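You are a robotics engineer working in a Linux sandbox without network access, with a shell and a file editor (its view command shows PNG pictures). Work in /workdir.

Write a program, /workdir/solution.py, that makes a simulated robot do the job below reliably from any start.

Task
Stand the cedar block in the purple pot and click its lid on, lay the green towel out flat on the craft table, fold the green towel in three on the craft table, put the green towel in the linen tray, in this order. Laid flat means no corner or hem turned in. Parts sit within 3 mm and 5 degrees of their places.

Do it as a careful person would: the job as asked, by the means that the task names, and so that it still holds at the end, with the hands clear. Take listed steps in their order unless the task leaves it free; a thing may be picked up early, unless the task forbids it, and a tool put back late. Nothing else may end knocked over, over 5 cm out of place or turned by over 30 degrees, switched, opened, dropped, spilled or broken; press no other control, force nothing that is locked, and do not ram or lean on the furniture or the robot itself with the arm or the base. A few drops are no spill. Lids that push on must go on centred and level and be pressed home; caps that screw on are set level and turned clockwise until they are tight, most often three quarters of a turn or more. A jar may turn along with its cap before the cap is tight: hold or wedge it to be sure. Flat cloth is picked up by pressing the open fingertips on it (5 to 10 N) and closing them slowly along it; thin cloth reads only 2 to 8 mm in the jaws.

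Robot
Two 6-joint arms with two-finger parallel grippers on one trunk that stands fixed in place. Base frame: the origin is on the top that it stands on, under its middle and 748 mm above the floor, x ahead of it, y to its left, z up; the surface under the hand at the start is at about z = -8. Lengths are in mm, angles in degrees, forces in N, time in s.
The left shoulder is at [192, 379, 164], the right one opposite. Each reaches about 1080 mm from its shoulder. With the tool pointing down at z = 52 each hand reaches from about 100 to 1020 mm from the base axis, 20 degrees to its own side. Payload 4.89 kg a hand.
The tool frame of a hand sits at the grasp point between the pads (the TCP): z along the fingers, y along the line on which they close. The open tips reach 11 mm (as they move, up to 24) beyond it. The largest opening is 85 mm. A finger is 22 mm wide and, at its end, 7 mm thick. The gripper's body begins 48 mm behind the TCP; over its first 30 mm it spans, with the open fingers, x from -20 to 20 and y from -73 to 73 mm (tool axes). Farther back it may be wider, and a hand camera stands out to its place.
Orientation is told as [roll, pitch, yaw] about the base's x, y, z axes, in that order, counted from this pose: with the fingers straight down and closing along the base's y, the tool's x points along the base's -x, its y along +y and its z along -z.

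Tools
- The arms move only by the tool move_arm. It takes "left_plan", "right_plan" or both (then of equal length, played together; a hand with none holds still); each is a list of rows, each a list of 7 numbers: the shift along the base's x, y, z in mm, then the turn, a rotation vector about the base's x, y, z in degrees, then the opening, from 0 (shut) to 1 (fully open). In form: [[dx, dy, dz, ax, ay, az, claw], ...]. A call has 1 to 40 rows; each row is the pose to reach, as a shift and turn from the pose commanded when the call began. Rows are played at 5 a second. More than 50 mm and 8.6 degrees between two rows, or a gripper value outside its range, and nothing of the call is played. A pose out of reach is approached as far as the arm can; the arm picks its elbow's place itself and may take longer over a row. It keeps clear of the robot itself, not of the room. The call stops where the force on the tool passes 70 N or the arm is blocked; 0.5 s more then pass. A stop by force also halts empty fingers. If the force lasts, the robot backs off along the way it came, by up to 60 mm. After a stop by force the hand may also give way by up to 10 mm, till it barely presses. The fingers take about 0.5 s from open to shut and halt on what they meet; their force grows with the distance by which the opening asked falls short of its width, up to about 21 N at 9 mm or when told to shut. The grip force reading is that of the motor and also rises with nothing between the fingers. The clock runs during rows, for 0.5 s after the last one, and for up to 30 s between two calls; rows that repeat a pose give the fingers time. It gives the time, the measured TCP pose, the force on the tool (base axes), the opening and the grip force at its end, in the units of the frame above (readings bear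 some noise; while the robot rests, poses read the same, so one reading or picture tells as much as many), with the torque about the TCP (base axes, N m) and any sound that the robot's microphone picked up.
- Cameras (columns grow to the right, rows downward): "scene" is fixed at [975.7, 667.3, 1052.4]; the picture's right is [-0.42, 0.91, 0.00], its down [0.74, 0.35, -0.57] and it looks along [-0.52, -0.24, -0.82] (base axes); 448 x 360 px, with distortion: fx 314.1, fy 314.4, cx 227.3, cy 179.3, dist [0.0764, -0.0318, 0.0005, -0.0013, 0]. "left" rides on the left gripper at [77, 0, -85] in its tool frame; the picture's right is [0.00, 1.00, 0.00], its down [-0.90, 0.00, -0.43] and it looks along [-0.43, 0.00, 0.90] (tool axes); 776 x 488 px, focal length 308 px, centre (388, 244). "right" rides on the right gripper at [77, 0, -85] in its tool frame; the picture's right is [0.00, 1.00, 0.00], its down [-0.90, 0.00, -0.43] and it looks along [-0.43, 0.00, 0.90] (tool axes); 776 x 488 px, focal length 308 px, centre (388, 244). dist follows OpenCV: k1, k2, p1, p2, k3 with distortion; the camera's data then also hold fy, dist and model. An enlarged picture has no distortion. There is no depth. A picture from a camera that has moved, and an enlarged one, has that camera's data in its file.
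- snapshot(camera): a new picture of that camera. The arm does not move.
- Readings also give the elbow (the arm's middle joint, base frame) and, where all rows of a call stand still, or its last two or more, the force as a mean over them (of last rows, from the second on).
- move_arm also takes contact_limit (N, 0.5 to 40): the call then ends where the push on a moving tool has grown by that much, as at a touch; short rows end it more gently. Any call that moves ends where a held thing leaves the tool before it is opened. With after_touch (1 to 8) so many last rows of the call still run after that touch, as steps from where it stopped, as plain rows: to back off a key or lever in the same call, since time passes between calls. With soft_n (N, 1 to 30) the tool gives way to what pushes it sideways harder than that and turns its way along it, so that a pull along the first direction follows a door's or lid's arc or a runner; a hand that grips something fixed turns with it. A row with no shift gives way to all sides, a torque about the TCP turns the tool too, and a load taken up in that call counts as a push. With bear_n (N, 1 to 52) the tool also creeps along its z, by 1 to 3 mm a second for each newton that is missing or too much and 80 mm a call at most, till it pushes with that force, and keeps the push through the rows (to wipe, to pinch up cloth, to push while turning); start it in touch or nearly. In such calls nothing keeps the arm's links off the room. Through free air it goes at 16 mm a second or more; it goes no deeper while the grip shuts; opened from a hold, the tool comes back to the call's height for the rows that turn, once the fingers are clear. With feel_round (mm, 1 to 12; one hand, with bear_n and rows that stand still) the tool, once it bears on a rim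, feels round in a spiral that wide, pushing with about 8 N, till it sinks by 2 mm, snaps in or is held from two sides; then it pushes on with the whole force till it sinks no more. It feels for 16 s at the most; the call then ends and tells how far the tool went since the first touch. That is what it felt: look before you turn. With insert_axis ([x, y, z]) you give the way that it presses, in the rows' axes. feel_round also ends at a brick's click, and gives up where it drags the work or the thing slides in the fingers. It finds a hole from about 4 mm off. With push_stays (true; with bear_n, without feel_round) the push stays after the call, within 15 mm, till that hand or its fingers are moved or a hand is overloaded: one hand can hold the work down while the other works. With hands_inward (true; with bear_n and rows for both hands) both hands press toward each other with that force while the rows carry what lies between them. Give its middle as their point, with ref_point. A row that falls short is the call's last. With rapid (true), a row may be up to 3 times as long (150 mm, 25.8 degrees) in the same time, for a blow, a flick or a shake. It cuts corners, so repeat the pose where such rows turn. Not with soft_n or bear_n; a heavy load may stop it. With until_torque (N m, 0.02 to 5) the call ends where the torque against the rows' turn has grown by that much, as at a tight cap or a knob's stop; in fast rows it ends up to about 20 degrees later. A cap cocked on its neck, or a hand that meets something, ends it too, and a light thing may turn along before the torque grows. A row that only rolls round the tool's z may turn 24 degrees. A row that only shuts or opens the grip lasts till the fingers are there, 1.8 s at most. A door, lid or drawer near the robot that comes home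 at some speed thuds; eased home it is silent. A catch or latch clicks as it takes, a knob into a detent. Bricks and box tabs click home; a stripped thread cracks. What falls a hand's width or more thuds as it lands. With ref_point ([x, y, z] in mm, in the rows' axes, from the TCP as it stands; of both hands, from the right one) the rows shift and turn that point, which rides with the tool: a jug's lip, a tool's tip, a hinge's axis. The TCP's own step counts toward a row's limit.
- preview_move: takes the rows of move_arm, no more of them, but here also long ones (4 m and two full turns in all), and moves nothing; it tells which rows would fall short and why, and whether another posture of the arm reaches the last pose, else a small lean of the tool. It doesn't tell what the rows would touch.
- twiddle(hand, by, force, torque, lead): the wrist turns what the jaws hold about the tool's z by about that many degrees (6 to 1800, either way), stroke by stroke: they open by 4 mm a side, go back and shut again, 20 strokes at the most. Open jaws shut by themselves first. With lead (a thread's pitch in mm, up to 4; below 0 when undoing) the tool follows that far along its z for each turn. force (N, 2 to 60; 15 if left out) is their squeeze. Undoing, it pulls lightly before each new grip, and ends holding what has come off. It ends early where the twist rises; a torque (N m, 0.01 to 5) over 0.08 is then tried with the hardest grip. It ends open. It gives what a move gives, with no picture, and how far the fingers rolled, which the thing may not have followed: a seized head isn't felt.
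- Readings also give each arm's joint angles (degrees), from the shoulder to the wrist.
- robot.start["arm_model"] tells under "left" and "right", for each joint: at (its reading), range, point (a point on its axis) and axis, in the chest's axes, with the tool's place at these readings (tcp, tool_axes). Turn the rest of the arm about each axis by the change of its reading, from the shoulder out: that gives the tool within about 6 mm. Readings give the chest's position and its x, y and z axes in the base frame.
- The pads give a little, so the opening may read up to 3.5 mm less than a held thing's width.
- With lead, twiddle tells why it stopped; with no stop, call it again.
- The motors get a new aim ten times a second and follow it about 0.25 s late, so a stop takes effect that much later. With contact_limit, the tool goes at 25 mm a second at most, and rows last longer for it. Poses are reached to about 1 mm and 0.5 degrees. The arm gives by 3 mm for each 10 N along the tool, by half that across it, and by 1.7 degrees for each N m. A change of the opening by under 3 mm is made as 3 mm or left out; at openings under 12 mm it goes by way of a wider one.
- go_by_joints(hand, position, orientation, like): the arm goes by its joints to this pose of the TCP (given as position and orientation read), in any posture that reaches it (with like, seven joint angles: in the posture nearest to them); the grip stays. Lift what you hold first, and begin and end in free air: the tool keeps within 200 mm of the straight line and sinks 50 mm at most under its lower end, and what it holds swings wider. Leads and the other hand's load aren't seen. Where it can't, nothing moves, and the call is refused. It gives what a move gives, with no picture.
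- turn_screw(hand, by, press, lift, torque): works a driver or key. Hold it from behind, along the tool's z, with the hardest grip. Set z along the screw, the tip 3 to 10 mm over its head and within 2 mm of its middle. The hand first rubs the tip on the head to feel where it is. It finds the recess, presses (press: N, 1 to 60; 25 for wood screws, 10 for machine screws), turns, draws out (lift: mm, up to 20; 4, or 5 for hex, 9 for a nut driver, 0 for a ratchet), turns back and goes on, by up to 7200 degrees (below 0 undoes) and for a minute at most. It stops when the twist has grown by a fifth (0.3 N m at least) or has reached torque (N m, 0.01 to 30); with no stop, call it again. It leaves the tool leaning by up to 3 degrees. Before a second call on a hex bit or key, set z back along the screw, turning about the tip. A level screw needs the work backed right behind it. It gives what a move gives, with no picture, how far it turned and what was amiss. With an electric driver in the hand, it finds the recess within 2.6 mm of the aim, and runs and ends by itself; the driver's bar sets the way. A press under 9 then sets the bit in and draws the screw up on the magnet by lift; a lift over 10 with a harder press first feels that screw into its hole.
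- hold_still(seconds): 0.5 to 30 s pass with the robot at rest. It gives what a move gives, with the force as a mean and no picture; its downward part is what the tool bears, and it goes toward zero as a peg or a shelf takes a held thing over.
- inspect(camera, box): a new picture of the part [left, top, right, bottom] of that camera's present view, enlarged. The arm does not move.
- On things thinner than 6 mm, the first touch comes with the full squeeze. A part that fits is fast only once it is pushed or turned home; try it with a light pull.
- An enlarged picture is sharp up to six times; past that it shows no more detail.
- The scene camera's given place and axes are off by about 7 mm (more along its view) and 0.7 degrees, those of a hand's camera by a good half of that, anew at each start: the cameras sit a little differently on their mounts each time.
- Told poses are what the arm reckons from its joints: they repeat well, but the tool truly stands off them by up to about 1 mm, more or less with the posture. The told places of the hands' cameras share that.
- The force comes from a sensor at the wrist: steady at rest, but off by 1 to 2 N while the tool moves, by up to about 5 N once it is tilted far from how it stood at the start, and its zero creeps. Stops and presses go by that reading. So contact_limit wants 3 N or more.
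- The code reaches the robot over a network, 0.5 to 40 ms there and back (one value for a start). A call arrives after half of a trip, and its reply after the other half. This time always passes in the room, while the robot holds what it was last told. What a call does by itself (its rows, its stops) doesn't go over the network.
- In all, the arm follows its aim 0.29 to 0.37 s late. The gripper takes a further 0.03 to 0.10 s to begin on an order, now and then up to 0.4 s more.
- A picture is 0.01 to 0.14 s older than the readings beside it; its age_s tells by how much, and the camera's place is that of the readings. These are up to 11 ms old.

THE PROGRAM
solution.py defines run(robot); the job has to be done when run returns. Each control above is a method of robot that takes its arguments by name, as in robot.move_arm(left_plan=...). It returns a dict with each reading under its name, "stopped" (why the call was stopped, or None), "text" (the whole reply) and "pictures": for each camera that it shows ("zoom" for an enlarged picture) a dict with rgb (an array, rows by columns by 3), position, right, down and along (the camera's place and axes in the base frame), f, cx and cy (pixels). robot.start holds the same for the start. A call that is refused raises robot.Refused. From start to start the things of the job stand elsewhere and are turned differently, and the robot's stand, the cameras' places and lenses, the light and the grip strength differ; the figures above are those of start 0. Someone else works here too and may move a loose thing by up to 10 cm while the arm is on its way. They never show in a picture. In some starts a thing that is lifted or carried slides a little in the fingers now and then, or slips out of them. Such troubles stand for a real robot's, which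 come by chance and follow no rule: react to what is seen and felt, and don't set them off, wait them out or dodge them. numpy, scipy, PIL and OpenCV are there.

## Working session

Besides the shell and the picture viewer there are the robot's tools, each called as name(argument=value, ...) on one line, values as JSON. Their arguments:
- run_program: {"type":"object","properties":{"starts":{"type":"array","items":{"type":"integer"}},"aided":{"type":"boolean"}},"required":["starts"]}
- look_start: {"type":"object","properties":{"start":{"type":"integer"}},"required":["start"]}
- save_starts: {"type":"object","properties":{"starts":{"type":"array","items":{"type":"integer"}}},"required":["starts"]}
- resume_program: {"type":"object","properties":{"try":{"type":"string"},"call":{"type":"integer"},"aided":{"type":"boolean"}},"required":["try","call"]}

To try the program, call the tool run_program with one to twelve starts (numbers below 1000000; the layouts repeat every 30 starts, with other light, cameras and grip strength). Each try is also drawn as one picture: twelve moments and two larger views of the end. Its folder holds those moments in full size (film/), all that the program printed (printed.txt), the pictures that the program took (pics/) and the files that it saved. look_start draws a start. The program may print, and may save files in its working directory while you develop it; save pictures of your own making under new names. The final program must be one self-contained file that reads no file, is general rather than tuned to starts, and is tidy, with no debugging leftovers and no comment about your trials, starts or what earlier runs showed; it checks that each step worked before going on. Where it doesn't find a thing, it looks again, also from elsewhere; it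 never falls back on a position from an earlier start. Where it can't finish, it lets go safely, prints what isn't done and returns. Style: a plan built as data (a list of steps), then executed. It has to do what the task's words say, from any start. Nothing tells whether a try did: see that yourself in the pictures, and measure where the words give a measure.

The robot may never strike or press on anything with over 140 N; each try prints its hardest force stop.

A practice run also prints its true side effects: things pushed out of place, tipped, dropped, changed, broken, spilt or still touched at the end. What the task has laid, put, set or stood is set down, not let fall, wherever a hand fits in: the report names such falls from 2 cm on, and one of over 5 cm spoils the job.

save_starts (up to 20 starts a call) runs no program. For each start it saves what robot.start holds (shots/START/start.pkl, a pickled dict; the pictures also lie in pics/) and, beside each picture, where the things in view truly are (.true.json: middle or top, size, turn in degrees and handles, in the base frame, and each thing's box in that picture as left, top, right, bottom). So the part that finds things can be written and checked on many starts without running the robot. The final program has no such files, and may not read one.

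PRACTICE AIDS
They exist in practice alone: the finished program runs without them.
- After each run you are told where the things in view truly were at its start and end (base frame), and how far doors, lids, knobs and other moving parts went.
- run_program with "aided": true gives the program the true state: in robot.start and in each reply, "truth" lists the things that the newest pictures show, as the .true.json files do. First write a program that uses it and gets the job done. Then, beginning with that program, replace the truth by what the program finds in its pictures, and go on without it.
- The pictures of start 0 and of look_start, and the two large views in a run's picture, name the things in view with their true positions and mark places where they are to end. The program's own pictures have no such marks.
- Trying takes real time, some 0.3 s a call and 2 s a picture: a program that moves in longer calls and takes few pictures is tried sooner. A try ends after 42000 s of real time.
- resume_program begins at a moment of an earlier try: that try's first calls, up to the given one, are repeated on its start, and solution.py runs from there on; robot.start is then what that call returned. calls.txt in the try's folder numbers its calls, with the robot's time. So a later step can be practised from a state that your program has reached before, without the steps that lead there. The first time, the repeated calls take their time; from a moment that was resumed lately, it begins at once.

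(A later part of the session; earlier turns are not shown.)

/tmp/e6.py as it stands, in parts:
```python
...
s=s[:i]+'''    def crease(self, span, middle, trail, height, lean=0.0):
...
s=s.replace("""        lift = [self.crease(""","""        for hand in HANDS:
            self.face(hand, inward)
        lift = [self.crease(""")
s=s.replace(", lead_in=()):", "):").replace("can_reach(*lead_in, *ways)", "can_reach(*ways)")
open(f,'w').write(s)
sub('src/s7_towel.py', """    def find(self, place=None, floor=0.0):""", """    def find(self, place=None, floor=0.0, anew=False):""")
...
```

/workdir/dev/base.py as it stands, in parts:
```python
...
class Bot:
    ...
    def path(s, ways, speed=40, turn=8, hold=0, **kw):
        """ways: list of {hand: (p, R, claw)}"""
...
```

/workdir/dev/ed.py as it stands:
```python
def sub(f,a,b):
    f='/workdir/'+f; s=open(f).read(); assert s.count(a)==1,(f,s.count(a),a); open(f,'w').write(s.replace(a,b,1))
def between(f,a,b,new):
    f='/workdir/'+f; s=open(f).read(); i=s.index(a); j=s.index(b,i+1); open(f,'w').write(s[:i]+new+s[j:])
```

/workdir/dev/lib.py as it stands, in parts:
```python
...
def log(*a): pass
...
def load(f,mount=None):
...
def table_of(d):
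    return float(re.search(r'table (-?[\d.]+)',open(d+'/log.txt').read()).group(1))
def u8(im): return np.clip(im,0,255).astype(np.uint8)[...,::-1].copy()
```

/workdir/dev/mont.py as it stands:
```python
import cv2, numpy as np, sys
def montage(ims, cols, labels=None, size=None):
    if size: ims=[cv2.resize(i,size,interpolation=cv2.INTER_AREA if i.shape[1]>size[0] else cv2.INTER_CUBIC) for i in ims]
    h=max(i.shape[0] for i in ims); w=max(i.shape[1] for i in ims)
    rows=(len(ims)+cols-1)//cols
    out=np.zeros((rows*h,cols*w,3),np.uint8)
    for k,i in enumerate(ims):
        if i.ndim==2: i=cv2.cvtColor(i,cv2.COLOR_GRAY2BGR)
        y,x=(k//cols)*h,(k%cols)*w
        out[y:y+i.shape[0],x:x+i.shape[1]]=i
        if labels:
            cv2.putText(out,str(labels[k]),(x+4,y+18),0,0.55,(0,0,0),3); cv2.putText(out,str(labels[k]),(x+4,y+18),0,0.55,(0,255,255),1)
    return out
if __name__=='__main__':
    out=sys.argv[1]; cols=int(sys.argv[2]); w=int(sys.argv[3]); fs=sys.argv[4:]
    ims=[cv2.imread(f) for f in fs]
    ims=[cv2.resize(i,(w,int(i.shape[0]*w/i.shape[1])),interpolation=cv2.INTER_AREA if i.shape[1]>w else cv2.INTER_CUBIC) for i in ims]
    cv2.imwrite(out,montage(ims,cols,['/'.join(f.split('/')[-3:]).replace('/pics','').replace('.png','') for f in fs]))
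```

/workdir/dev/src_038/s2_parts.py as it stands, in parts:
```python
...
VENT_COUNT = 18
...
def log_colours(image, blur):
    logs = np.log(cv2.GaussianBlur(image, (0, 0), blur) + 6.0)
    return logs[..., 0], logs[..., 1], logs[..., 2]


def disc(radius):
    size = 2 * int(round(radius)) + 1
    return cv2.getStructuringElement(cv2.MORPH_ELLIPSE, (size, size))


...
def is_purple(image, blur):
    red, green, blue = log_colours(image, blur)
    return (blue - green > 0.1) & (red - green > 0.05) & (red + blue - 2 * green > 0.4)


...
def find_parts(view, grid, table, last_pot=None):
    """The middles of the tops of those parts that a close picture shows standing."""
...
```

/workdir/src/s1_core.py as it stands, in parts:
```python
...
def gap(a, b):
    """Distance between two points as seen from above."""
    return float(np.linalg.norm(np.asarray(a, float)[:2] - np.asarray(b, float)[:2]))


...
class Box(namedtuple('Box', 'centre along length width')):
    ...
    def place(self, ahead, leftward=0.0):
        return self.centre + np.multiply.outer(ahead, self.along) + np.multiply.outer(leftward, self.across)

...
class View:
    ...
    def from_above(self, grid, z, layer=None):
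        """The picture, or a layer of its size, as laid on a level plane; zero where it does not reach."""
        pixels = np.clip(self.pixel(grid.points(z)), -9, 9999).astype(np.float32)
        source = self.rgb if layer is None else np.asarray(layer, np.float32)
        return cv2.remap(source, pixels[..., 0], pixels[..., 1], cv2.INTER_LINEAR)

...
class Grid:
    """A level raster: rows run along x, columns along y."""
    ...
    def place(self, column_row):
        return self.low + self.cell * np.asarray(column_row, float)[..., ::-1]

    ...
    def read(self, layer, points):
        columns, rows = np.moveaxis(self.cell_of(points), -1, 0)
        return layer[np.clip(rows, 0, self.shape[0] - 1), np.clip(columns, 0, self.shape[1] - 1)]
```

```bash
cd /workdir; sed -n 1,300p src/s7*
```

```text
# ---------------------------------------------------------------- handling cloth

DIAGONAL = math.hypot(TOWEL_LENGTH, TOWEL_WIDTH)
CLOTH = 5.0                 # the height of one layer
HELD_OPENING = 1.7          # the jaws read at least this with cloth between them
FINGER_ROOM = 21.0
CLOTH_GRID = Grid((60, -720), (860, 620), 1.5)
Bite = namedtuple('Bite', 'place inward')       # the inner finger stays at the place, the other slides up to it


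def trailing_curve(count=9):
    """Shares of a hanging cloth's length, forward and up from its lower end, that lay it down under a light pull."""
    return [((1 - up ** 1.3) ** (1 / 1.3), up) for up in np.cos(np.linspace(0, math.pi / 2, count)).clip(0)]


class ClothHands:
    """Looks at the towel, pinches, carries and releases it. Heights are those of the fingertips above the table."""

    def __init__(self, arms, bench):
        self.arms, self.bench = arms, bench
        self.lane = None
        self.eye = 'right'      # the hand whose camera takes the pictures of the whole towel
        self.outline = None     # as last seen, until the towel is touched again
        self.twist = {}         # for each hand, its yaw less the bearing in which the cloth leaves its fingers

    def choose_lane(self):
        self.bench.park('right')
        self.bench.survey()
        self.lane = self.bench.lane()
        left, right = (view.exposure.mean() for view in self.bench.views.values())
        self.eye = 'left' if right > max(1.18, left + 0.15) else 'right'
        log('eye', self.eye, left, right)
        log('lane', self.lane, 'tray', self.bench.tray)

    def spot(self, hand, x, aside=0.0):
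        """A place along the lane. Near the robot a hand keeps out of the other arm's way."""
        place = self.lane.place((x - self.lane.centre[0]) / self.lane.along[0])
        limit = min(-5, 260 - x) + 0.35 * min(0, SIDE[hand] * aside)
        return np.array([x, SIDE[hand] * max(SIDE[hand] * (place[1] + aside), limit)])

    def stand_aside(self, hand):
        arms = self.arms
        pose = Pose(at(self.lane.place(20, SIDE[hand] * 480), 380), tool_axes(-SIDE[hand] * 45), FULL_OPENING)
        if np.linalg.norm(arms.tcp(hand) - pose.tcp) > 10:
            up, *across = arms.route({hand: pose}, self.bench.table + SAFE_HEIGHT)
            dodges = [{hand: Pose(arms.raised(hand, arms.tcp(hand), self.bench.table + 90) + (ahead, SIDE[hand] * 130, 0))}
                      for ahead in (0, 60, -60)]
            arms.travel(*((first, *across) for first in (up, *dodges)))

    def view_of(self, hand, place, height, yaws, slants=(10, 0, -12, -24)):
        """A picture with a place in the middle of what the fingers leave clear. Yaws count toward the other hand."""
        arms, table = self.arms, self.bench.table
        for slant in slants:
            high, behind = height * heading(10 - slant)
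            for yaw in -SIDE[hand] * np.array(yaws):
                pose = camera_at(at(place[:2] - behind * heading(yaw), table + high), yaw, slant)
                ways = arms.route({hand: pose}, table + SAFE_HEIGHT)
                if arms.can_reach(*ways):
                    arms.move(*ways, rest=1)
                    return arms.look(hand)
                log('view: unreachable', hand, place, yaw, slant)
        raise Trouble('the camera could not be brought over the towel')

    def towel_in(self, views, floor=0.0):
        return find_towel(views, CLOTH_GRID, self.bench.table + floor + CLOTH, self.bench.top, self.bench.tray)

    def find(self, place=None, floor=0.0, anew=False):
        """The towel's outline, wherever it lies. Both hands are empty."""
        if anew or self.outline is None:
            self.stand_aside(OTHER[self.eye])
            place, views = self.lane.centre if place is None else place, []
            for yaws in ((90, 45), (90, 45), (0, 45)):
                views.insert(0, self.view_of(self.eye, place, 510, yaws))
                outline, whole = self.towel_in(views, floor)
                if outline is None:
                    self.bench.survey()
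                    self.stand_aside(OTHER[self.eye])
                    outline, whole = self.towel_in(self.bench.views.values(), floor)
                if outline is None:
                    raise Trouble('the towel was not found')
                if whole:
                    break
                place = outline.centre
            self.outline = outline
            truth(); log('outline', len(views), outline.box, [(c.place, c.angle) for c in outline.corners])
        return self.outline

    def corner_near(self, hand, place, merit):
        """Looks down on a place and gives the corner of the towel that scores best there, if any scores above zero."""
        for height, yaws in ((320, (70, 30, 110)), (420, (30, 110, 70))):
            view = self.view_of(hand, place, height, yaws, (-2, -14, -26))
            outline, _ = self.towel_in([view])
            hidden = grown(~view.visible(CLOTH_GRID, self.bench.table + CLOTH), 10)
            corners = [c for c in outline.corners if not CLOTH_GRID.read(hidden, c.place)] if outline else []
            if corners and max(map(merit, corners)) > 0:
                corner = max(corners, key=merit)
                log('corner', hand, corner.place, bearing(corner.inward), corner.angle); truth()
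                return corner
        return None

    def pose(self, hand, place, height, trail, lean=0.0, opening=None, drag=None):
        """A pose with the cloth leaving the fingers along `trail`, and the tool's top leaning the way it drags."""
        yaw = self.arms.possible_yaw(hand, place, bearing(trail) + self.twist[hand])
        axes = tool_axes(yaw, (-trail if drag is None else drag, lean))
        return self.arms.reaching(hand, at(place, self.bench.table + height), axes, opening)

    def face(self, hand, trail):
        """Chooses which finger is the inner one, so that the hand's camera ends up on its own side."""
        self.twist[hand] = nearest(bearing(trail) + 90, -SIDE[hand] * 70, 180) - bearing(trail)

    def room_for(self, bite, opening=48.0):
        """How far the open fingers keep from other things; zero near the table's edge or the robot."""
        fingers = np.linspace(bite.place, bite.place - (opening + 4) * bite.inward, 8)
        if not self.bench.top.holds(bite.place, -25) or fingers[:, 0].mean() < NEAREST_WORK - 5:
            return 0.0
        return self.bench.room(fingers)

    def hand_for(self, place):
        return 'left' if place[1] > max(self.spot('left', place[0], -120)[1], -200) else 'right'

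    def pinch(self, bites, opening=48.0, floor=0.0, push=7):
        """Presses the open fingertips on the cloth and closes them along it. With no floor given, it is felt for."""
        arms = self.arms

        def poses(height, aside=0):
            return {hand: self.pose(hand, place - inward * opening / 2 + (0, SIDE[hand] * aside), (floor or 0) + height,
                                    inward, 4, opening) for hand, (place, inward) in bites.items()}

        under_other_arm = (*arms.route(poses(75, 150), self.bench.table + 140), poses(45, 70), poses(30))
        arms.travel(arms.route(poses(75), self.bench.table + 140), under_other_arm)
        self.outline = None
        if floor is None:
            for hand, pose in poses(2).items():
                arms.sink(hand, pose, 6, limit=push + 3)
        else:
            arms.move(poses(14), poses(6), poses(2), step=25)
        start = {hand: arms.tcp(hand) for hand in bites}
        arms.move(*({hand: Pose(start[hand] + at(bite.inward * (opening - jaws) / 2, 0), None, jaws)
                     for hand, bite in bites.items()}
                    for jaws in (opening, opening, *np.linspace(opening, 0, round(opening / 5) + 1), 0)), bear_n=push)
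        log('pinch', {hand: (arms.opening(hand), arms.tips(hand)) for hand in bites})
        if any(arms.opening(hand) < HELD_OPENING for hand in bites):
            raise Trouble('the fingers did not catch the towel')

    def holds(self, hand):
        return self.arms.asked[hand] < 1 < self.arms.opening(hand)

    def carry(self, *ways, step=25.0, **options):
        touched = self.arms.move(*ways, step=step, **options)
        if not all(self.holds(hand) for way in ways for hand in way):
            raise Slipped('the towel slipped from the fingers')
        return touched

    def stretch(self, poses_at, least, most):
        """Draws the hands apart until the cloth between them is taut. Gives their distance."""
        span = 0.0
        for _ in range(3):
            touched = self.carry(poses_at(most), step=5, contact_limit=3)
            before, span = span, gap(self.arms.tips('left'), self.arms.tips('right'))
            log('stretch', touched, span)
            if not touched or span > least or span - before < 8:
                break
        return span

    def release(self, trails, opening=36.0, iron=0.0):
        """Opens the jaws with the inner finger at rest, strokes outward over the hem, and lifts off."""
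        arms = self.arms
        start = {hand: (arms.tips(hand), arms.axes(hand)) for hand in trails}

        def poses(out, up):
            return {hand: arms.reaching(hand, tips + at(-out * trails[hand], up), axes, opening)
                    for hand, (tips, axes) in start.items()}

        arms.move(poses(opening / 2, 0), step=opening / 6, rest=1)
        arms.move(poses(opening / 2 + iron, 0), poses(opening / 2 + iron, 30), poses(opening / 2, 90), step=15)

    def trail_out(self, holder, high, low, past_edge):
        """Lets the towel hang from one hand and trails it along the lane to the table's edge. Gives the way it went."""
        edge = self.bench.top.place(self.bench.top.length / 2)[0]
        near, far = self.spot(OTHER[holder], 175), self.spot(holder, min(edge + past_edge, 750))
        out = unit(far - near)

        def pose(place, height):
            return {holder: self.pose(holder, place, height, -out)}

        self.carry(pose(near + 170 * out, high - 60), pose(near + 80 * out, high + 10), pose(near, high), rest=2)
        self.carry(pose(near + 170 * out, high - 70), pose(far, low))
        return out

    def put_down(self):
        """After a mishap: frees the empty hands, and lays down in the lane what is still held."""
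        arms, table = self.arms, self.bench.table
        self.outline = None
        held = [hand for hand in HANDS if self.holds(hand) and arms.tips(hand)[2] > table + 45]
        for hand in HANDS:
            if hand not in held[:1] and arms.asked[hand] < FULL_OPENING:
                arms.set_opening(hand, max(arms.asked[hand], 30))
                arms.back_off(hand, table + 140)
        for hand in held[:1]:
            try:
                self.stand_aside(OTHER[hand])
                self.release({hand: -self.trail_out(hand, 530, 15, -120)}, iron=15)
            except Barred:
                arms.sink(hand, tips_at(at(arms.tips(hand), table + 25), arms.axes(hand)), 30, limit=10)
                self.release({hand: -self.lane.along})


# ---------------------------------------------------------------- laying out, folding and stowing the towel

FLAT_LENGTH, FLAT_WIDTH = 494.0, 292.0      # between the rounded corners of the towel as it lies
HEM_INSET = 35.0
CREASE_INSET = 55.0
CARRY_HEIGHT = TRAY_HEIGHT + 40             # of the hanging towel's lower edge
FOLD_GAP = 15.0                             # the first flap stops this far short of the second crease


class Folder(ClothHands):
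    """The steps of the work on the towel."""

    def __init__(self, arms, bench):
        super().__init__(arms, bench)
        self.next_end = 1       # the end, far (1) or near (-1), by which the towel is best taken up again
        self.tried = []         # corners that were gone for in vain
        self.passed = None      # the outline that the last finished step left

    def regroup(self):
        """After a mishap: lets go, and tells whether the towel still lies as the last finished step left it."""
        self.put_down()
        return all(abs(self.passed.depth(point)) < 16 for point in self.find().points[::5])

    def accept(self, outline, length, width, leeway, complaint):
        if outline.flaw(length, width) > leeway:
            raise Trouble(complaint)
        self.passed = outline

    def handy(self, bite):
        """Whether one hand can take the crumpled towel there."""
        return self.room_for(bite, 56) > FINGER_ROOM and gap(bite.place, self.arms.base[self.hand_for(bite.place)]) > 270

    def take_first_corner(self, outline):
        """Lifts the towel by the corner that sticks out most. Gives the hand that holds it, or None if no corner is free."""
        def bite_at(corner):
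            return Bite(corner.place + 40 * corner.inward, corner.inward)

        corners = [corner for corner in outline.corners if self.handy(bite_at(corner))]
        if not corners:
            return None
        rough = max(corners, key=lambda c: (gap(c.place, outline.centre) - 1.5 * max(0, c.angle - 100)
                                            - 200 * sum(gap(c.place, tried) < 30 for tried in self.tried)))
        self.tried.append(rough.place)
        hand = self.hand_for(bite_at(rough).place)
        self.stand_aside(OTHER[hand])
        corner = self.corner_near(hand, rough.place, lambda c: 35 - gap(c.place, rough.place))
        if corner is None:
            raise Trouble('the corner is not where it was')
        self.lift(hand, bite_at(corner if self.handy(bite_at(corner)) else rough), outline.centre)
        return hand

    def drag_into_lane(self, outline):
        """Takes the towel wherever the fingers have room and lays it down in the lane."""
        bites = [Bite(outline.centre + share * (point - outline.centre), heading(angle))
                 for point in outline.points[::10] for share in (0.2, 0.45, 0.7) for angle in (0, 90, 180, 270)]
        bites = [bite for bite in bites if self.handy(bite) and outline.depth(bite.place) > 10]
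        if not bites:
            raise Trouble('there is no room to take the towel')
        bite = max(bites, key=lambda b: (min(self.room_for(b, 56), 35) + min(outline.depth(b.place - 28 * b.inward), 25)
                                         + 0.05 * gap(b.place, outline.centre)))
        hand = self.hand_for(bite.place)
        self.stand_aside(OTHER[hand])
        self.lift(hand, bite, outline.centre)
        self.put_down()

    def lift(self, hand, bite, over):
        self.face(hand, -self.lane.along)
        self.pinch({hand: bite}, 56, floor=None)
        self.carry({hand: self.pose(hand, bite.place + 20 * bite.inward, 110, bite.inward)},
                   {hand: self.pose(hand, (bite.place + 2 * over) / 3, 350, bite.inward)})
        self.tried.clear()

    def diagonal(self, holder, span, height, aside=0.0):
        """Both hands in line along the lane, the holder being the farther one."""
        helper = OTHER[holder]
        near, far = (self.spot(hand, x, SIDE[holder] * aside) for hand, x in ((helper, 180), (holder, 730)))
        middle, out = (near + far) / 2, unit(far - near)
        return {holder: self.pose(holder, middle + out * span / 2, height, -out),
                helper: self.pose(helper, middle - out * span / 2, height, out)}

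    def take_opposite_corner(self, holder):
        """Trails the towel out; the other hand takes its tip and stretches it. Gives the span held, zero if no tip shows."""
        helper = OTHER[holder]
        for high, low in ((570, 260), (420, 70)):
            out = self.trail_out(holder, high, low, 25)
            held = self.arms.tips(holder)[:2]
            tip = self.corner_near(helper, held - 320 * out, lambda c: (held - c.place) @ out - 235)
            bite = tip and Bite(tip.place + 38 * tip.inward, tip.inward)
            if tip and self.room_for(bite, 54) > 12:
                self.face(helper, out)
                self.pinch({helper: bite}, 54)
                own_side = np.array([bite.place[0], SIDE[helper] * max(SIDE[helper] * bite.place[1], -30)])
                self.carry({helper: self.pose(helper, own_side, 60, tip.inward)},
```

```bash
cd /workdir; sed -n 301,520p src/s7*
```

```text
                           self.diagonal(holder, np.clip(gap(tip.place, held) - 10, 240, 400), 310))
                return self.stretch(lambda span: self.diagonal(holder, span, 310), DIAGONAL - 80, DIAGONAL - 10)
            self.stand_aside(helper)
        return 0.0

    def take_short_hem(self, holder, span):
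        """Lays the towel, held by its diagonal, to one side; the helper changes to the corner next to the holder's."""
        arms, helper, side = self.arms, OTHER[holder], SIDE[holder]
        self.carry(self.diagonal(holder, span - 12, 280, -135), step=20, rest=2)
        self.carry(self.diagonal(holder, span - 12, 225, -110), self.diagonal(holder, span - 12, 35, 95), step=20)
        held = arms.tips(holder)[:2]
        out = unit(held - arms.tips(helper)[:2])
        self.release({helper: out})
        expected = held - 140 * out - side * 225 * left_of(out)
        corner = self.corner_near(helper, expected, lambda c: 170 - gap(c.place, expected) - 2 * abs(c.angle - 90))
        bite = corner and Bite(corner.place + 36 * corner.inward, corner.inward)
        if not corner or not 170 < gap(corner.place, held) < TOWEL_WIDTH + 10 or self.room_for(bite) < 12:
            raise Trouble('the corner next to the held one was not found')
        self.face(helper, corner.inward)
        self.pinch({helper: bite})

    def lay(self, way, slant, insets, span=None):
        """Lifts the towel, held so far in from a short hem, and trails it along the lane, outward (way 1) or inward.

        The cloth leaves the fingers at this slant to the lane. Its free hem has to touch down moving forward.
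        """
        arms, lane, hang = self.arms, self.lane, TOWEL_LENGTH
        trails = {hand: heading(bearing(-way * lane.along) + SIDE[hand] * way * slant) for hand in HANDS}
        lean = 20 if way > 0 else 5

        def hem(ahead, height, tilt=0.0, width=None):
            shares = {hand: 1 - inset / hang for hand, inset in insets.items()}
            return {hand: self.pose(hand, lane.place(way * (share * ahead - hang / 2), SIDE[hand] * (width or span) / 2),
                                    share * height, trails[hand], tilt, drag=way * lane.along)
                    for hand, share in shares.items()}

        here = way * lane.local((arms.tips('left') + arms.tips('right')) / 2)[0] + hang / 2
        self.carry({hand: Pose(arms.tcp(hand) + 60 * UP) for hand in HANDS})
        self.carry(hem(here - 100, 320, width=span or 215), hem(140, hang + 48, width=span or 215))
        span = span or self.stretch(lambda width: hem(140, hang + 48, width=width), 235, TOWEL_WIDTH) - 6
        start = -min(38, lane.place(-way * hang / 2)[0] - NEAREST_WORK + 20)
        self.carry(hem(start, hang + 38, 0.75 * lean), step=15, rest=4)
        log('hanging', arms.tips('left'), arms.tips('right')); peek()
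        self.carry(*(hem((start + 24) * (1 - ahead) + (hang + 4) * ahead, 7.5 + (hang - 4) * up, lean * (1 - up / 4))
                     for ahead, up in trailing_curve()), step=20)
        self.release(trails, iron=25)

    def lay_from_heap(self, outline):
        """Works from corner to corner until the hands hold a diagonal, then a short hem, and lays the towel by that."""
        holder = self.take_first_corner(outline)
        if holder is None:
            return self.drag_into_lane(outline)
        for _ in range(4):
            span = self.take_opposite_corner(holder)
            if span > DIAGONAL - 80:
                self.take_short_hem(holder, span)
                self.next_end = 1
                return self.lay(1, 45, {holder: 42, OTHER[holder]: 24})
            if not span:
                break
            self.carry(self.diagonal(holder, max(span - 60, 240), 110))
            self.release({holder: -self.lane.along})
            self.stand_aside(holder)
            holder = OTHER[holder]
        return self.put_down()

    def hem_bites(self, corners, inward):
        """Bites just inside both corners of a short hem."""
        return {hand: Bite(corners[hand] + HEM_INSET * inward + 14 * unit(corners[OTHER[hand]] - corners[hand]), inward)
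                for hand in HANDS}

    def lay_by_end(self, outline):
        """Lays the towel anew by the corners of a short hem, if one lies free. The two ends take turns."""
        choices = {}
        for first, second in outline.ends():
            inward = left_of(unit(second.place - first.place))
            way = 1 if inward @ self.lane.along < 0 else -1
            bites = self.hem_bites(dict(zip(HANDS[::-way], (first.place, second.place))), inward)
            if min(map(self.room_for, bites.values())) > FINGER_ROOM and abs(inward @ self.lane.along) > 0.7:
                choices[way] = bites
        if not choices:
            return False
        way = max(choices, key=lambda way: way == self.next_end)
        self.next_end = -way
        for hand in HANDS:
            self.face(hand, -way * self.lane.along)
        self.pinch(choices[way])
        self.lay(way, 0, dict.fromkeys(HANDS, HEM_INSET), gap(self.arms.tips('left'), self.arms.tips('right')) + 2)
        return True

    def lies_flat(self, outline, leeway):
        """Whether the whole towel shows, on the table, off other things and within the hands' reach."""
        clear = TABLE_GRID.read(self.bench.free, outline.points).min() > 10
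        placed = self.bench.top.holds(outline.points, 4).all() and outline.points[:, 0].min() > NEAREST_WORK - 20
        log('flat?', clear, placed)
        return outline.flaw(FLAT_LENGTH, FLAT_WIDTH) < leeway and clear and placed

    def lay_flat(self):
        by_end = 0
        for _ in range(8):
            outline = self.find()
            if self.lies_flat(outline, 12 + 1.5 * by_end):
                self.passed = outline
                return
            if by_end < 3 and self.lay_by_end(outline):
                by_end += 1
            else:
                by_end = 0
                self.lay_from_heap(outline)
        raise Trouble('the towel does not lie flat')

    def fold_over(self, corners, forward, travel, floor):
        """Takes a short hem by its corners and turns it over, so that it comes to lie that far forward."""
        arc, tilt = 95.0, 45.0
        inboard = {hand: unit(corners[OTHER[hand]] - corners[hand]) for hand in HANDS}
        bites = self.hem_bites(corners, forward)
        run = travel - 2 * HEM_INSET

        def poses(ahead, height, lean=tilt, slack=3.0, opening=None):
            return {hand: self.pose(hand, bite.place + ahead * forward + slack * inboard[hand], height, forward,
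                                    lean - 4, opening, drag=forward) for hand, bite in bites.items()}

        for hand in HANDS:
            self.face(hand, forward)
        self.pinch(bites)
        self.next_end = 1 if forward @ self.lane.along > 0 else -1
        self.carry(*(poses(run * (1 - math.cos(math.pi * u)) / 2, arc * math.sin(math.pi * u) + u * (floor + 20),
                           tilt * min(1, 1.5 * u)) for u in np.linspace(0, 1, 13)[1:]))
        self.arms.move(poses(run, floor + 20, opening=25))
        self.arms.move(poses(run + 20, floor + 25, slack=-7), poses(run + 20, floor + 90, slack=-7),
                       poses(run, floor + 130, 4, -7), step=25)

    def hems(self, outline):
        """The corners of the far and the near end, by hand, and the way from the near end to the far one."""
        quad = sorted(outline.quad(), key=lambda corner: corner @ self.lane.along)
        near, far = (dict(zip(HANDS, sorted(end, key=lambda corner: -corner @ self.lane.across)))
                     for end in (quad[:2], quad[2:]))
        return far, near, (sum(far.values()) - sum(near.values())) / 2

    def fold_far_third(self):
        far, _, out = self.hems(self.find())
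        length = np.linalg.norm(out)
        travel = length * 2 / 3 - FOLD_GAP
        self.fold_over(far, -unit(out), travel, CLOTH)
        self.accept(self.find(), length - travel / 2, FLAT_WIDTH, 25, 'the first fold came out crooked')

    def fold_near_third(self):
        _, near, out = self.hems(self.find())
        self.fold_over(near, unit(out), np.linalg.norm(out) - 12, 3 * CLOTH)
        self.accept(self.find(floor=CLOTH), FLAT_WIDTH, FLAT_LENGTH / 3, 28, 'the second fold came out crooked')

    def locate_tray(self):
        """A fresh look at the tray from above, and a new survey if it is not near where it was."""
        bench = self.bench
        for _ in range(4):
            self.stand_aside('left')
            expected = bench.tray
            if expected:
                view = self.view_of('right', expected.centre, 480, (90, 45, 0))
                image = view.from_above(TABLE_GRID, bench.table + TRAY_HEIGHT)
                bench.tray = find_tray(image, TABLE_GRID, expected._replace(length=500.0, width=500.0))
                if bench.tray and gap(bench.tray.centre, expected.centre) < 25:
                    log('tray', bench.tray)
                    return bench.tray
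            bench.survey()
        raise Trouble('the linen tray was not found')

    def crease(self, span, middle, trail, height, lean=0.0):
        """Both hands on the folded towel's first crease."""
        return {hand: self.pose(hand, middle - SIDE[hand] * left_of(trail) * span / 2, height, trail, lean)
                for hand in HANDS}

    def ways_into(self, tray, span, width):
        """Ways, within both arms' reach, that bring the hanging towel over the tray and trail it sideways into it."""
        hang = width - CREASE_INSET
        shifts = [(0, 0), (20, 0), (-18, 14), (20, 14), (20, -14)]
        if gap(tray.place(span / 2, -30), self.arms.base['left']) > 1010:
            shifts.insert(0, shifts.pop(2))
        for ahead, leftward in shifts:
            begin = leftward + width / 2
            ways = [self.crease(span, tray.place(ahead, begin + 10), tray.across, hang + CARRY_HEIGHT),
                    *(self.crease(span, tray.place(ahead, begin - (hang + 10) * along), tray.across, 18 + hang * up, 10)
                      for along, up in trailing_curve())]
            if self.arms.can_reach(*ways):
                log('into tray', ahead, leftward)
                return ways
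        raise Trouble('the linen tray is out of reach')

    def stow(self):
        """Lifts the folded towel by both ends of its first crease, which keeps its flaps shut, and lays it in the tray."""
        arms = self.arms
        tray = self.locate_tray()
        far, _, out = self.hems(self.find(floor=CLOTH, anew=True))
        inward, width = -unit(out), np.linalg.norm(out)
        hang, span = width - CREASE_INSET, gap(*far.values()) - 56
        start = sum(far.values()) / 2 + CREASE_INSET * inward
        for hand in HANDS:
            self.face(hand, inward)
        lift = [self.crease(span, start + 0.8 * hang * (1 - along) * inward, inward, 10 + hang * up)
                for along, up in trailing_curve(5)[::-1]]
        carry = [self.crease(span, middle, -heading(angle), hang + CARRY_HEIGHT)
                 for middle, angle in zip(np.linspace(start + 0.8 * hang * inward, tray.place(40, 240), 6),
                                          np.linspace(bearing(out), bearing(-tray.across), 6))]
        self.pinch({hand: Bite(start - SIDE[hand] * left_of(inward) * span / 2, inward) for hand in HANDS}, 56, CLOTH, 9)
        self.carry(*lift, *carry, step=20, rest=1)
        images = [arms.look(hand).from_above(TABLE_GRID, self.bench.table + TRAY_HEIGHT) for hand in HANDS]
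        seen = fit_tray(images, TABLE_GRID, tray, 108, 108, 20, 4)
        log('tray again', seen and gap(seen.centre, tray.centre), seen and bearing(seen.along) - bearing(tray.along))
        if seen and gap(seen.centre, tray.centre) > 15:
            tray = self.bench.tray = seen
        self.carry(*self.ways_into(tray, span, width), step=15)
        self.release(dict.fromkeys(HANDS, tray.across), iron=6)
        towel, tray = self.find(tray.centre, 3 * CLOTH), self.locate_tray()
        log('stowed', tray.local(towel.quad()).astype(int).tolist())
        if towel.flaw(FLAT_WIDTH, FLAT_LENGTH / 3) > 45 or not tray.holds(towel.points, 3).all():
            raise Trouble('the towel does not lie neatly in the tray')
```

```bash
cd /workdir; cat dev/lib.py; cat dev/r1.py; ls -t dev | head -20; python3 -c "
import pickle
d=pickle.load(open('dev/held.pkl','rb')); print(len(d)); 
for x in d: 
    if not x[3]: print(x)
"
```

```text
import glob,json,sys,re,os
sys.path.insert(0,'/workdir/dev')
from mont import montage
for f in sorted(glob.glob('/workdir/src/s[0-8]*.py')): exec(open(f).read())
def log(*a): pass
def save(*a): pass
np.set_printoptions(precision=1,suppress=True,linewidth=200)
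def load(f,mount=None):
    p=json.load(open(f[:-3]+'json')); p={k:np.array(v) if isinstance(v,list) else v for k,v in p.items()}
    p['rgb']=cv2.imread(f)[:,:,::-1].copy()
    if mount is None:
        mount=np.zeros(6)
        lg=os.path.dirname(f)+'/../log.txt'
        if 'right' in f and os.path.exists(lg):
            m=re.search(r'calib \d \[([^\]]*)\]',open(lg).read())
            if m: mount=np.array(m.group(1).split(),float)
    return View(p,mount)
def table_of(d):
    return float(re.search(r'table (-?[\d.]+)',open(d+'/log.txt').read()).group(1))
def u8(im): return np.clip(im,0,255).astype(np.uint8)[...,::-1].copy()
exec(open('dev/lib.py').read())
import pickle
# every picture of a held part
H=[]
for d in sorted(glob.glob('runs/0[2-9]*')):
    if not os.path.exists(d+'/log.txt'): continue
    held=re.findall(r'held (lid|cedar block) \[ *(\S+) +(\S+) +(\S+?) *\] (\S)',open(d+'/log.txt').read())
    if not held: continue
    P={f:json.load(open(f[:-3]+'json')) for f in sorted(glob.glob(d+'/pics/*right.png'))}; used=set()
    for name,x,y,z,ok in held:
        h=np.array([x,y,z],float)
        for f,p in P.items():
            loc=(h-p['position'])@np.column_stack([p[k] for k in('right','down','along')])
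            if f not in used and abs(loc[0])<9 and 105<loc[2]<135 and 8<loc[1]<48:
                used.add(f); H.append((f,name,h,ok!='N')); break
pickle.dump(H,open('dev/held.pkl','wb'))
L=[h for h in H if h[1]=='lid']; print(len(L),[h[0][5:17] for h in L if not h[3]][::4])
ims=[];lab=[]
for f,_,h,ok in [h for h in L if not h[3]][::9]+[h for h in L if h[3]][-4:]:
    v=load(f); g=Grid(h[:2]-50,h[:2]+50,0.33); ims.append(u8(v.from_above(g,h[2]))); lab.append(f[14:17]+str(ok)+'%.1f'%v.exposure.mean())
cv2.imwrite('view/a.png',montage(ims,4,lab))
held.pkl
r1.py
x.py
q8.pkl
q9.py
q8.py
q7.py
q6.py
q5.py
src_038
w.py
surveys.pkl
q4.py
q3.py
expo.pkl
q2.py
q1.py
harness.py
final_038.py
final.py
104
('runs/028_start165/pics/095_right.png', 'lid', array([282.1, 225. ,  64.3]), False)
('runs/028_start165/pics/119_right.png', 'lid', array([281.6, 224.1,  63.7]), False)
('runs/048_start209/pics/077_right.png', 'lid', array([304.5, 274.7,  64.1]), False)
('runs/048_start209/pics/108_right.png', 'lid', array([304.6, 275.4,  64.6]), False)
('runs/048_start209/pics/138_right.png', 'lid', array([304.2, 274.9,  64.7]), False)
('runs/048_start209/pics/167_right.png', 'lid', array([303.8, 274.4,  63.4]), False)
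('runs/048_start209/pics/196_right.png', 'lid', array([303.9, 275. ,  63.9]), False)
('runs/048_start209/pics/222_right.png', 'lid', array([303.7, 275.2,  64.1]), False)
('runs/048_start209/pics/251_right.png', 'lid', array([303.7, 274.8,  64.2]), False)
('runs/048_start209/pics/272_right.png', 'lid', array([304. , 275.4,  64.2]), False)
('runs/048_start343/pics/099_right.png', 'lid', array([239.4, 140.4,  63.7]), False)
('runs/048_start343/pics/106_right.png', 'lid', array([238.7, 140.3,  64.1]), False)
('runs/048_start343/pics/123_right.png', 'lid', array([238.7, 140.1,  63.6]), False)
('runs/048_start343/pics/130_right.png', 'lid', array([239.2, 140.1,  63.6]), False)
('runs/048_start343/pics/146_right.png', 'lid', array([239.1, 140.4,  63.8]), False)
('runs/048_start343/pics/153_right.png', 'lid', array([238.3, 140.7,  63.5]), False)
('runs/048_start343/pics/169_right.png', 'lid', array([238.5, 140.8,  63.7]), False)
('runs/048_start343/pics/176_right.png', 'lid', array([238.9, 140.4,  64.2]), False)
('runs/048_start343/pics/192_right.png', 'lid', array([238.3, 140.2,  63.6]), False)
('runs/048_start343/pics/198_right.png', 'lid', array([239.4, 140.5,  64.3]), False)
('runs/048_start343/pics/218_right.png', 'lid', array([238.8, 140.5,  63.9]), False)
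('runs/048_start343/pics/224_right.png', 'lid', array([238.8, 139.7,  63.6]), False)
('runs/048_start343/pics/240_right.png', 'lid', array([239.1, 140.4,  63.4]), False)
('runs/048_start343/pics/246_right.png', 'lid', array([239. , 140.8,  63.7]), False)
('runs/048_start343/pics/261_right.png', 'lid', array([239.1, 139.9,  63.8]), False)
('runs/048_start343/pics/268_right.png', 'lid', array([238.7, 141. ,  64.4]), False)
('runs/048_start343/pics/283_right.png', 'lid', array([238.5, 140.3,  64.3]), False)
('runs/048_start343/pics/290_right.png', 'lid', array([239.1, 140.6,  64.2]), False)
('runs/048_start343/pics/305_right.png', 'lid', array([239.1, 139.5,  64.1]), False)
('runs/048_start343/pics/311_right.png', 'lid', array([239.4, 140.9,  64.6]), False)
```

```bash
cd /workdir; cat > dev/r2.py <<'EOF'
exec(open('dev/lib.py').read())
import pickle
H=[h for h in pickle.load(open('dev/held.pkl','rb')) if h[1]=='lid']
bad=[h for h in H if not h[3]]
ims=[];lab=[]
for f,_,h,ok in [bad[0],bad[2],bad[10],bad[11]]:
    v=load(f); g=Grid(h[:2]-50,h[:2]+50,0.33); im=v.from_above(g,h[2]); ims.append(u8(im)); lab.append(f[14:17])
    r,gr,b=log_colours(im,1.2)
    dents = cv2.morphologyEx(b, cv2.MORPH_BLACKHAT, disc(11))
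    ims.append(u8(np.dstack([dents*500]*3))); lab.append('dents')
    ims.append(u8(np.dstack([is_purple(im,1.2)*255,(b-gr>0.0)*255,(b-gr>-0.04)*255]))); lab.append('mask')
    ims.append(u8(np.dstack([(dents>0.28)*255,(dents>0.2)*255,(dents>0.14)*255]))); lab.append('thr')
cv2.imwrite('view/a.png',montage(ims,4,lab))
EOF
python3 dev/r2.py
```

```text
(no output)
```

View /workdir/view/a.png

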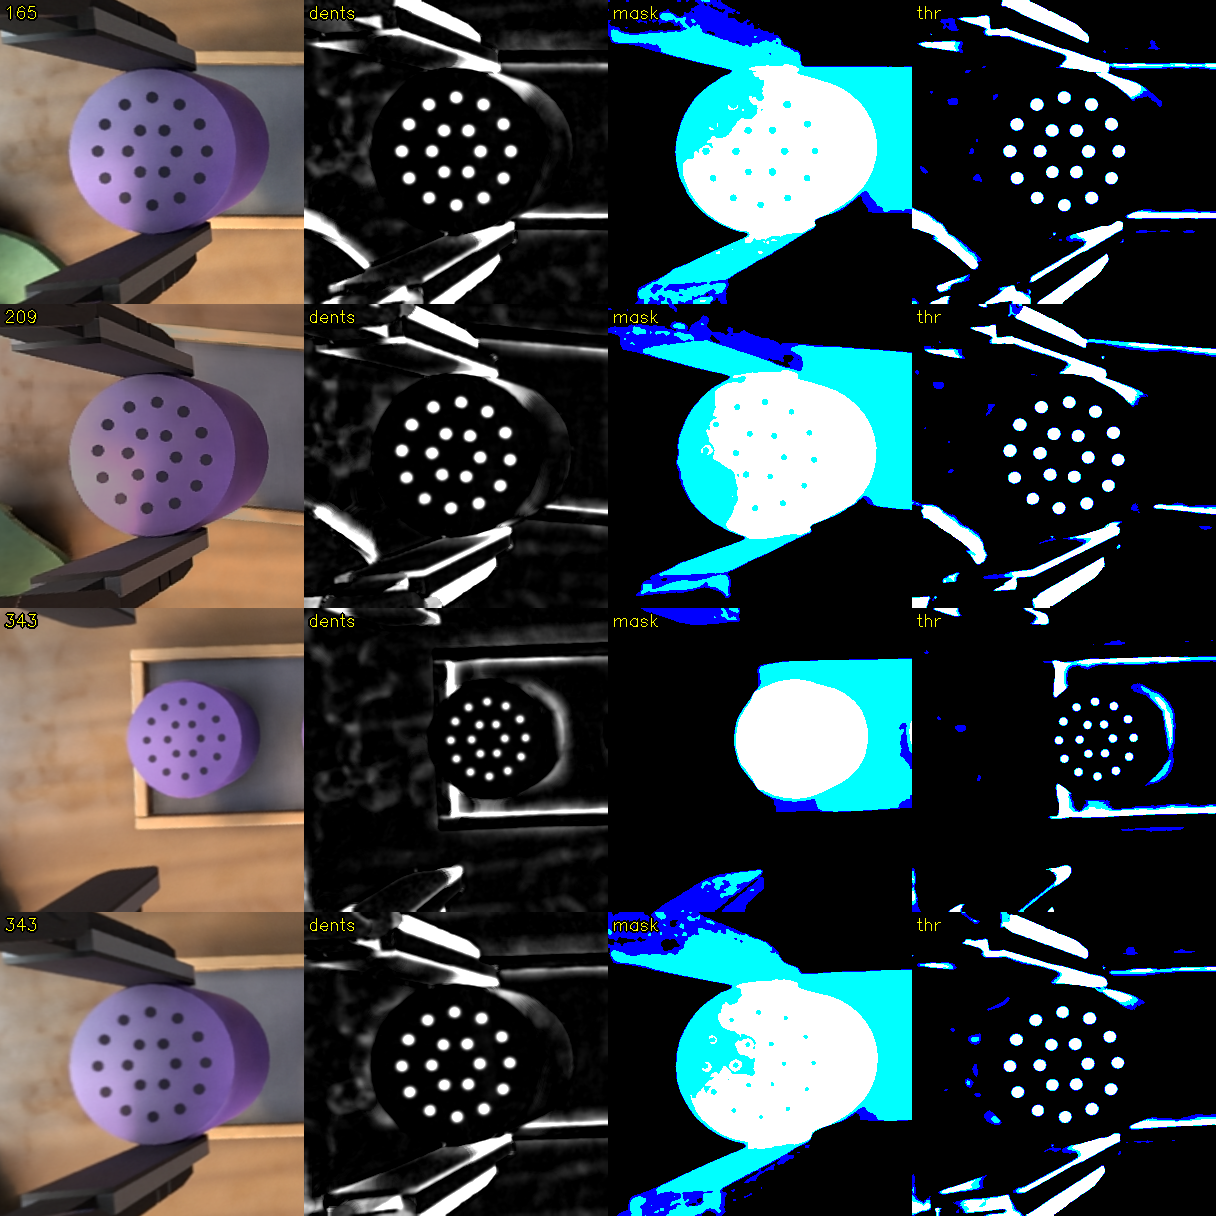

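```bash
cd /workdir; cp -r src dev/src_048; cat > /tmp/e.py <<'EOF'
exec(open('/workdir/dev/ed.py').read())
between('src/s2_parts.py',"    image = view.from_above(grid, z)\n    blue = log_colours(image, 1.2)[2]","    for _ in range(3):\n        ring",
'''    dents = cv2.morphologyEx(log_colours(view.from_above(grid, z), 1.2)[2], cv2.MORPH_BLACKHAT, disc(11))
    _, _, stats, middles = cv2.connectedComponentsWithStats((dents > 0.25).astype(np.uint8))
    area = stats[:, cv2.CC_STAT_AREA] * grid.cell ** 2
    extent = stats[:, [cv2.CC_STAT_WIDTH, cv2.CC_STAT_HEIGHT]].max(1) * grid.cell
    holes = grid.place(middles[(area > np.maximum(3, 0.45 * extent ** 2)) & (area < 30) & (extent < 7.5)])
    if len(holes) < VENT_COUNT:
        return None
    middle = min(holes, key=lambda hole: np.sort(np.linalg.norm(holes - hole, axis=1))[:VENT_COUNT].sum())
''')
EOF
python3 /tmp/e.py
cat > dev/r3.py <<'EOF'
exec(open('dev/lib.py').read())
import pickle, random
new=find_vents
G={}
for f in sorted(glob.glob('/workdir/dev/src_048/s[0-8]*.py')): exec(open(f).read(),G)
G['log']=log
H=[h for h in pickle.load(open('dev/held.pkl','rb')) if h[1]=='lid']
n=0
for f,_,h,ok in H:
    v=load(f); a=G['find_vents'](v,h,h[2]); b=new(v,h,h[2])
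    if b is None or a is None or gap(a[0],b[0])>0.05: print(f[5:],a and (a[0]-h[:2]),b and (b[0]-h[:2],round(b[1],1)))
# all low right pictures
F=[]
for d in sorted(glob.glob('runs/0[2-9]*')):
    if not os.path.exists(d+'/log.txt') or 'calib' not in open(d+'/log.txt').read(): continue
    t=table_of(d)
    for f in sorted(glob.glob(d+'/pics/*right.png')):
        p=json.load(open(f[:-3]+'json'))
        if p['position'][2]<290: F.append((f,t))
random.seed(1); random.shuffle(F); print(len(F))
diff=0;nl=0
for f,t in F[:400]:
    v=load(f); reach=1.3*(v.origin[2]-t); g=Grid(v.origin-reach,v.origin+reach,1.5)
    a={k.name:x for k,x in G['find_parts'](v,g,t).items()}; b={k.name:x for k,x in find_parts(v,g,t).items()}
    nl+='lid' in b
    if set(a)!=set(b) or any(np.linalg.norm(a[k]-b[k])>0.15 for k in a): print(f[5:],a,b); diff+=1
print(diff,nl)
EOF
time python3 dev/r3.py 2>&1 | cut -c1-260 | tail -70
```

```text
028_start165/pics/095_right.png None (array([-0.2,  0.1]), 15.3)
028_start165/pics/119_right.png None (array([-0.2, -0.1]), 15.2)
028_start165/pics/142_right.png [ 0.3 -0.1] (array([ 0.2, -0.1]), 15.4)
048_start209/pics/077_right.png None (array([-0.3,  0. ]), 15.2)
048_start209/pics/108_right.png None (array([-0.1,  0.4]), 15.2)
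048_start209/pics/138_right.png None (array([-0.1,  0.1]), 15.1)
048_start209/pics/167_right.png None (array([ 0.1, -0.1]), 15.2)
048_start209/pics/196_right.png None (array([0.1, 0.4]), 15.1)
048_start209/pics/222_right.png None (array([ 0.2, -0.2]), 15.2)
048_start209/pics/251_right.png None (array([-0.3,  0. ]), 15.1)
048_start209/pics/272_right.png None (array([-0.1,  0.1]), 15.1)
048_start343/pics/106_right.png None (array([ 0.2, -0.1]), 15.0)
048_start343/pics/130_right.png None (array([-0.8, -0.3]), 15.2)
048_start343/pics/153_right.png None (array([-0.3, -0.8]), 15.1)
048_start343/pics/176_right.png None (array([-0.3, -0.2]), 15.0)
048_start343/pics/198_right.png None (array([-0.7,  0.8]), 15.0)
048_start343/pics/224_right.png None (array([-1.1,  1. ]), 15.0)
048_start343/pics/246_right.png None (array([-1.2,  0.3]), 15.1)
048_start343/pics/268_right.png None (array([-0.6, -0.4]), 15.1)
048_start343/pics/290_right.png None (array([-1.3,  0.1]), 15.1)
048_start343/pics/311_right.png None (array([-0.8, -0.3]), 15.0)
817
048_start343/pics/420_right.png {'pot': array([232.7, 210.8,  26.6]), 'cedar block': array([233.5, 211.2,  34.6])} {'lid': array([240.9, 122.3,  43.1]), 'pot': array([232.7, 210.8,  26.6]), 'cedar block': array([233.5, 211.2,  34.6])}
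048_start209/pics/183_right.png {'pot': array([298.1, 345.7,  26.7])} {'pot': array([298.1, 345.7,  26.7]), 'lid': array([290. , 261.9,  23.7])}
048_start209/pics/244_right.png {'pot': array([298.1, 345.6,  26.7])} {'pot': array([298.1, 345.6,  26.7]), 'lid': array([290.2, 262. ,  23.7])}
048_start209/pics/124_right.png {'pot': array([297.9, 345.7,  26.7])} {'pot': array([297.9, 345.7,  26.7]), 'lid': array([289.1, 261.1,  23.7])}
037_start177/pics/067_right.png {'pot': array([220.1, 227.8,  25.6]), 'lid': array([221.4, 142.7,  22.6])} {'pot': array([220.1, 227.8,  25.6])}
048_start209/pics/094_right.png {'pot': array([298. , 345.7,  26.7])} {'pot': array([298. , 345.7,  26.7]), 'lid': array([289.8, 261.2,  23.7])}
028_start165/pics/095_right.png {'pot': array([275.9, 295.4,  25.8]), 'cedar block': array([275.6, 295.7,  33.8])} {'lid': array([283.7, 206.3,  42.3]), 'pot': array([275.9, 295.4,  25.8]), 'cedar block': array([275.6, 295.7,  33.8])}
048_start343/pics/399_right.png {'pot': array([232.9, 210.9,  26.6]), 'cedar block': array([233.6, 211.4,  34.6])} {'lid': array([240.8, 122.6,  43.1]), 'pot': array([232.9, 210.9,  26.6]), 'cedar block': array([233.6, 211.4,  34.6])}
048_start209/pics/284_right.png {'pot': array([298.5, 345.6,  26.7]), 'cedar block': array([298.3, 345.2,  34.7])} {'pot': array([298.5, 345.6,  26.7]), 'lid': array([291.5, 262.1,  23.7]), 'cedar block': array([298.3, 345.2,  34.7])}
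039_start217/pics/041_right.png {'pot': array([283.9, 288.7,  27.1]), 'cedar block': array([292.6, 368.4,  31.1])} {'pot': array([283.9, 288.7,  27.1]), 'lid': array([274.7, 203.7,  24.1]), 'cedar block': array([292.6, 368.4,  31.1])}
048_start343/pics/246_right.png {'pot': array([232.7, 211. ,  26.6]), 'cedar block': array([233.5, 211.5,  34.6])} {'lid': array([240.1, 123.2,  43.1]), 'pot': array([232.7, 211. ,  26.6]), 'cedar block': array([233.5, 211.5,  34.6])}
048_start209/pics/272_right.png {'lid': array([304.8, 258.8,  43.2]), 'pot': array([298.2, 345.6,  26.7]), 'cedar block': array([298. , 345.2,  34.7])} {'lid': array([304.8, 258.6,  43.2]), 'pot': array([298.2, 345.6,  26.7]), 'cedar block': array([298. , 345.
028_start165/pics/041_right.png {'pot': array([276.3, 295. ,  25.8]), 'cedar block': array([281.9, 363.5,  29.8])} {'pot': array([276.3, 295. ,  25.8]), 'lid': array([280.9, 197. ,  22.8]), 'cedar block': array([281.9, 363.5,  29.8])}
048_start209/pics/154_right.png {'pot': array([298. , 345.7,  26.7])} {'pot': array([298. , 345.7,  26.7]), 'lid': array([289.3, 261.5,  23.7])}
048_start209/pics/238_right.png {'pot': array([298.1, 345.7,  26.7])} {'pot': array([298.1, 345.7,  26.7]), 'lid': array([290.2, 262.2,  23.7])}
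048_start343/pics/106_right.png {'pot': array([232.8, 210.8,  26.6]), 'cedar block': array([233.6, 211.3,  34.6])} {'lid': array([241.1, 122. ,  43.1]), 'pot': array([232.8, 210.8,  26.6]), 'cedar block': array([233.6, 211.3,  34.6])}
16 347
real	1m5.160s
user	1m3.474s
sys	0m1.938s
```

```bash
cd /workdir; cat > dev/r4.py <<'EOF'
exec(open('dev/lib.py').read())
ims=[];lab=[]
for f,h in [('runs/037_start177/pics/067_right.png',np.array([221.4, 142.7,  22.6]))]:
    v=load(f); g=Grid(h[:2]-50,h[:2]+50,0.33); im=v.from_above(g,h[2]); ims.append(u8(im)); lab.append(f[14:17])
    r,gr,b=log_colours(im,1.2)
    dents = cv2.morphologyEx(b, cv2.MORPH_BLACKHAT, disc(11))
    ims.append(u8(np.dstack([dents*500]*3))); lab.append('dents')
    ims.append(u8(np.dstack([(dents>0.28)*255,(dents>0.25)*255,(dents>0.14)*255]))); lab.append('thr')
    _, _, stats, middles = cv2.connectedComponentsWithStats((dents > 0.25).astype(np.uint8))
    area = stats[:, cv2.CC_STAT_AREA] * g.cell ** 2
    extent = stats[:, [cv2.CC_STAT_WIDTH, cv2.CC_STAT_HEIGHT]].max(1) * g.cell
    for a,e,m in zip(area,extent,g.place(middles)):
        if gap(m,h)<26: print(round(a,1),round(e,1),m-h[:2])
cv2.imwrite('view/a.png',montage(ims,3,lab))
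EOF
python3 dev/r4.py
```

```text
9231.8 100.3 [-0.4 -0.6]
11.5 3.6 [-17.9  -0.2]
11.8 4.0 [-15.7   8.9]
11.5 4.0 [-15.4  -9.2]
11.8 4.0 [-9.1 15.5]
12.0 4.0 [ -8.7 -15.6]
12.2 4.0 [-6.9  4. ]
11.5 4.0 [-6.8 -4. ]
11.5 4.0 [  0.4 -17.9]
11.5 4.0 [ 0.2 -7.9]
11.1 3.6 [-0.1  8.1]
11.7 4.0 [-0.2 18.1]
11.2 4.0 [6.9 4.1]
11.4 4.0 [ 7.1 -3.9]
11.4 4.0 [ 8.8 15.8]
11.7 4.0 [  9.3 -15.4]
11.4 4.0 [15.8 -8.8]
171.8 28.4 [22.   4.6]
8.4 3.6 [17.8  0.2]
```

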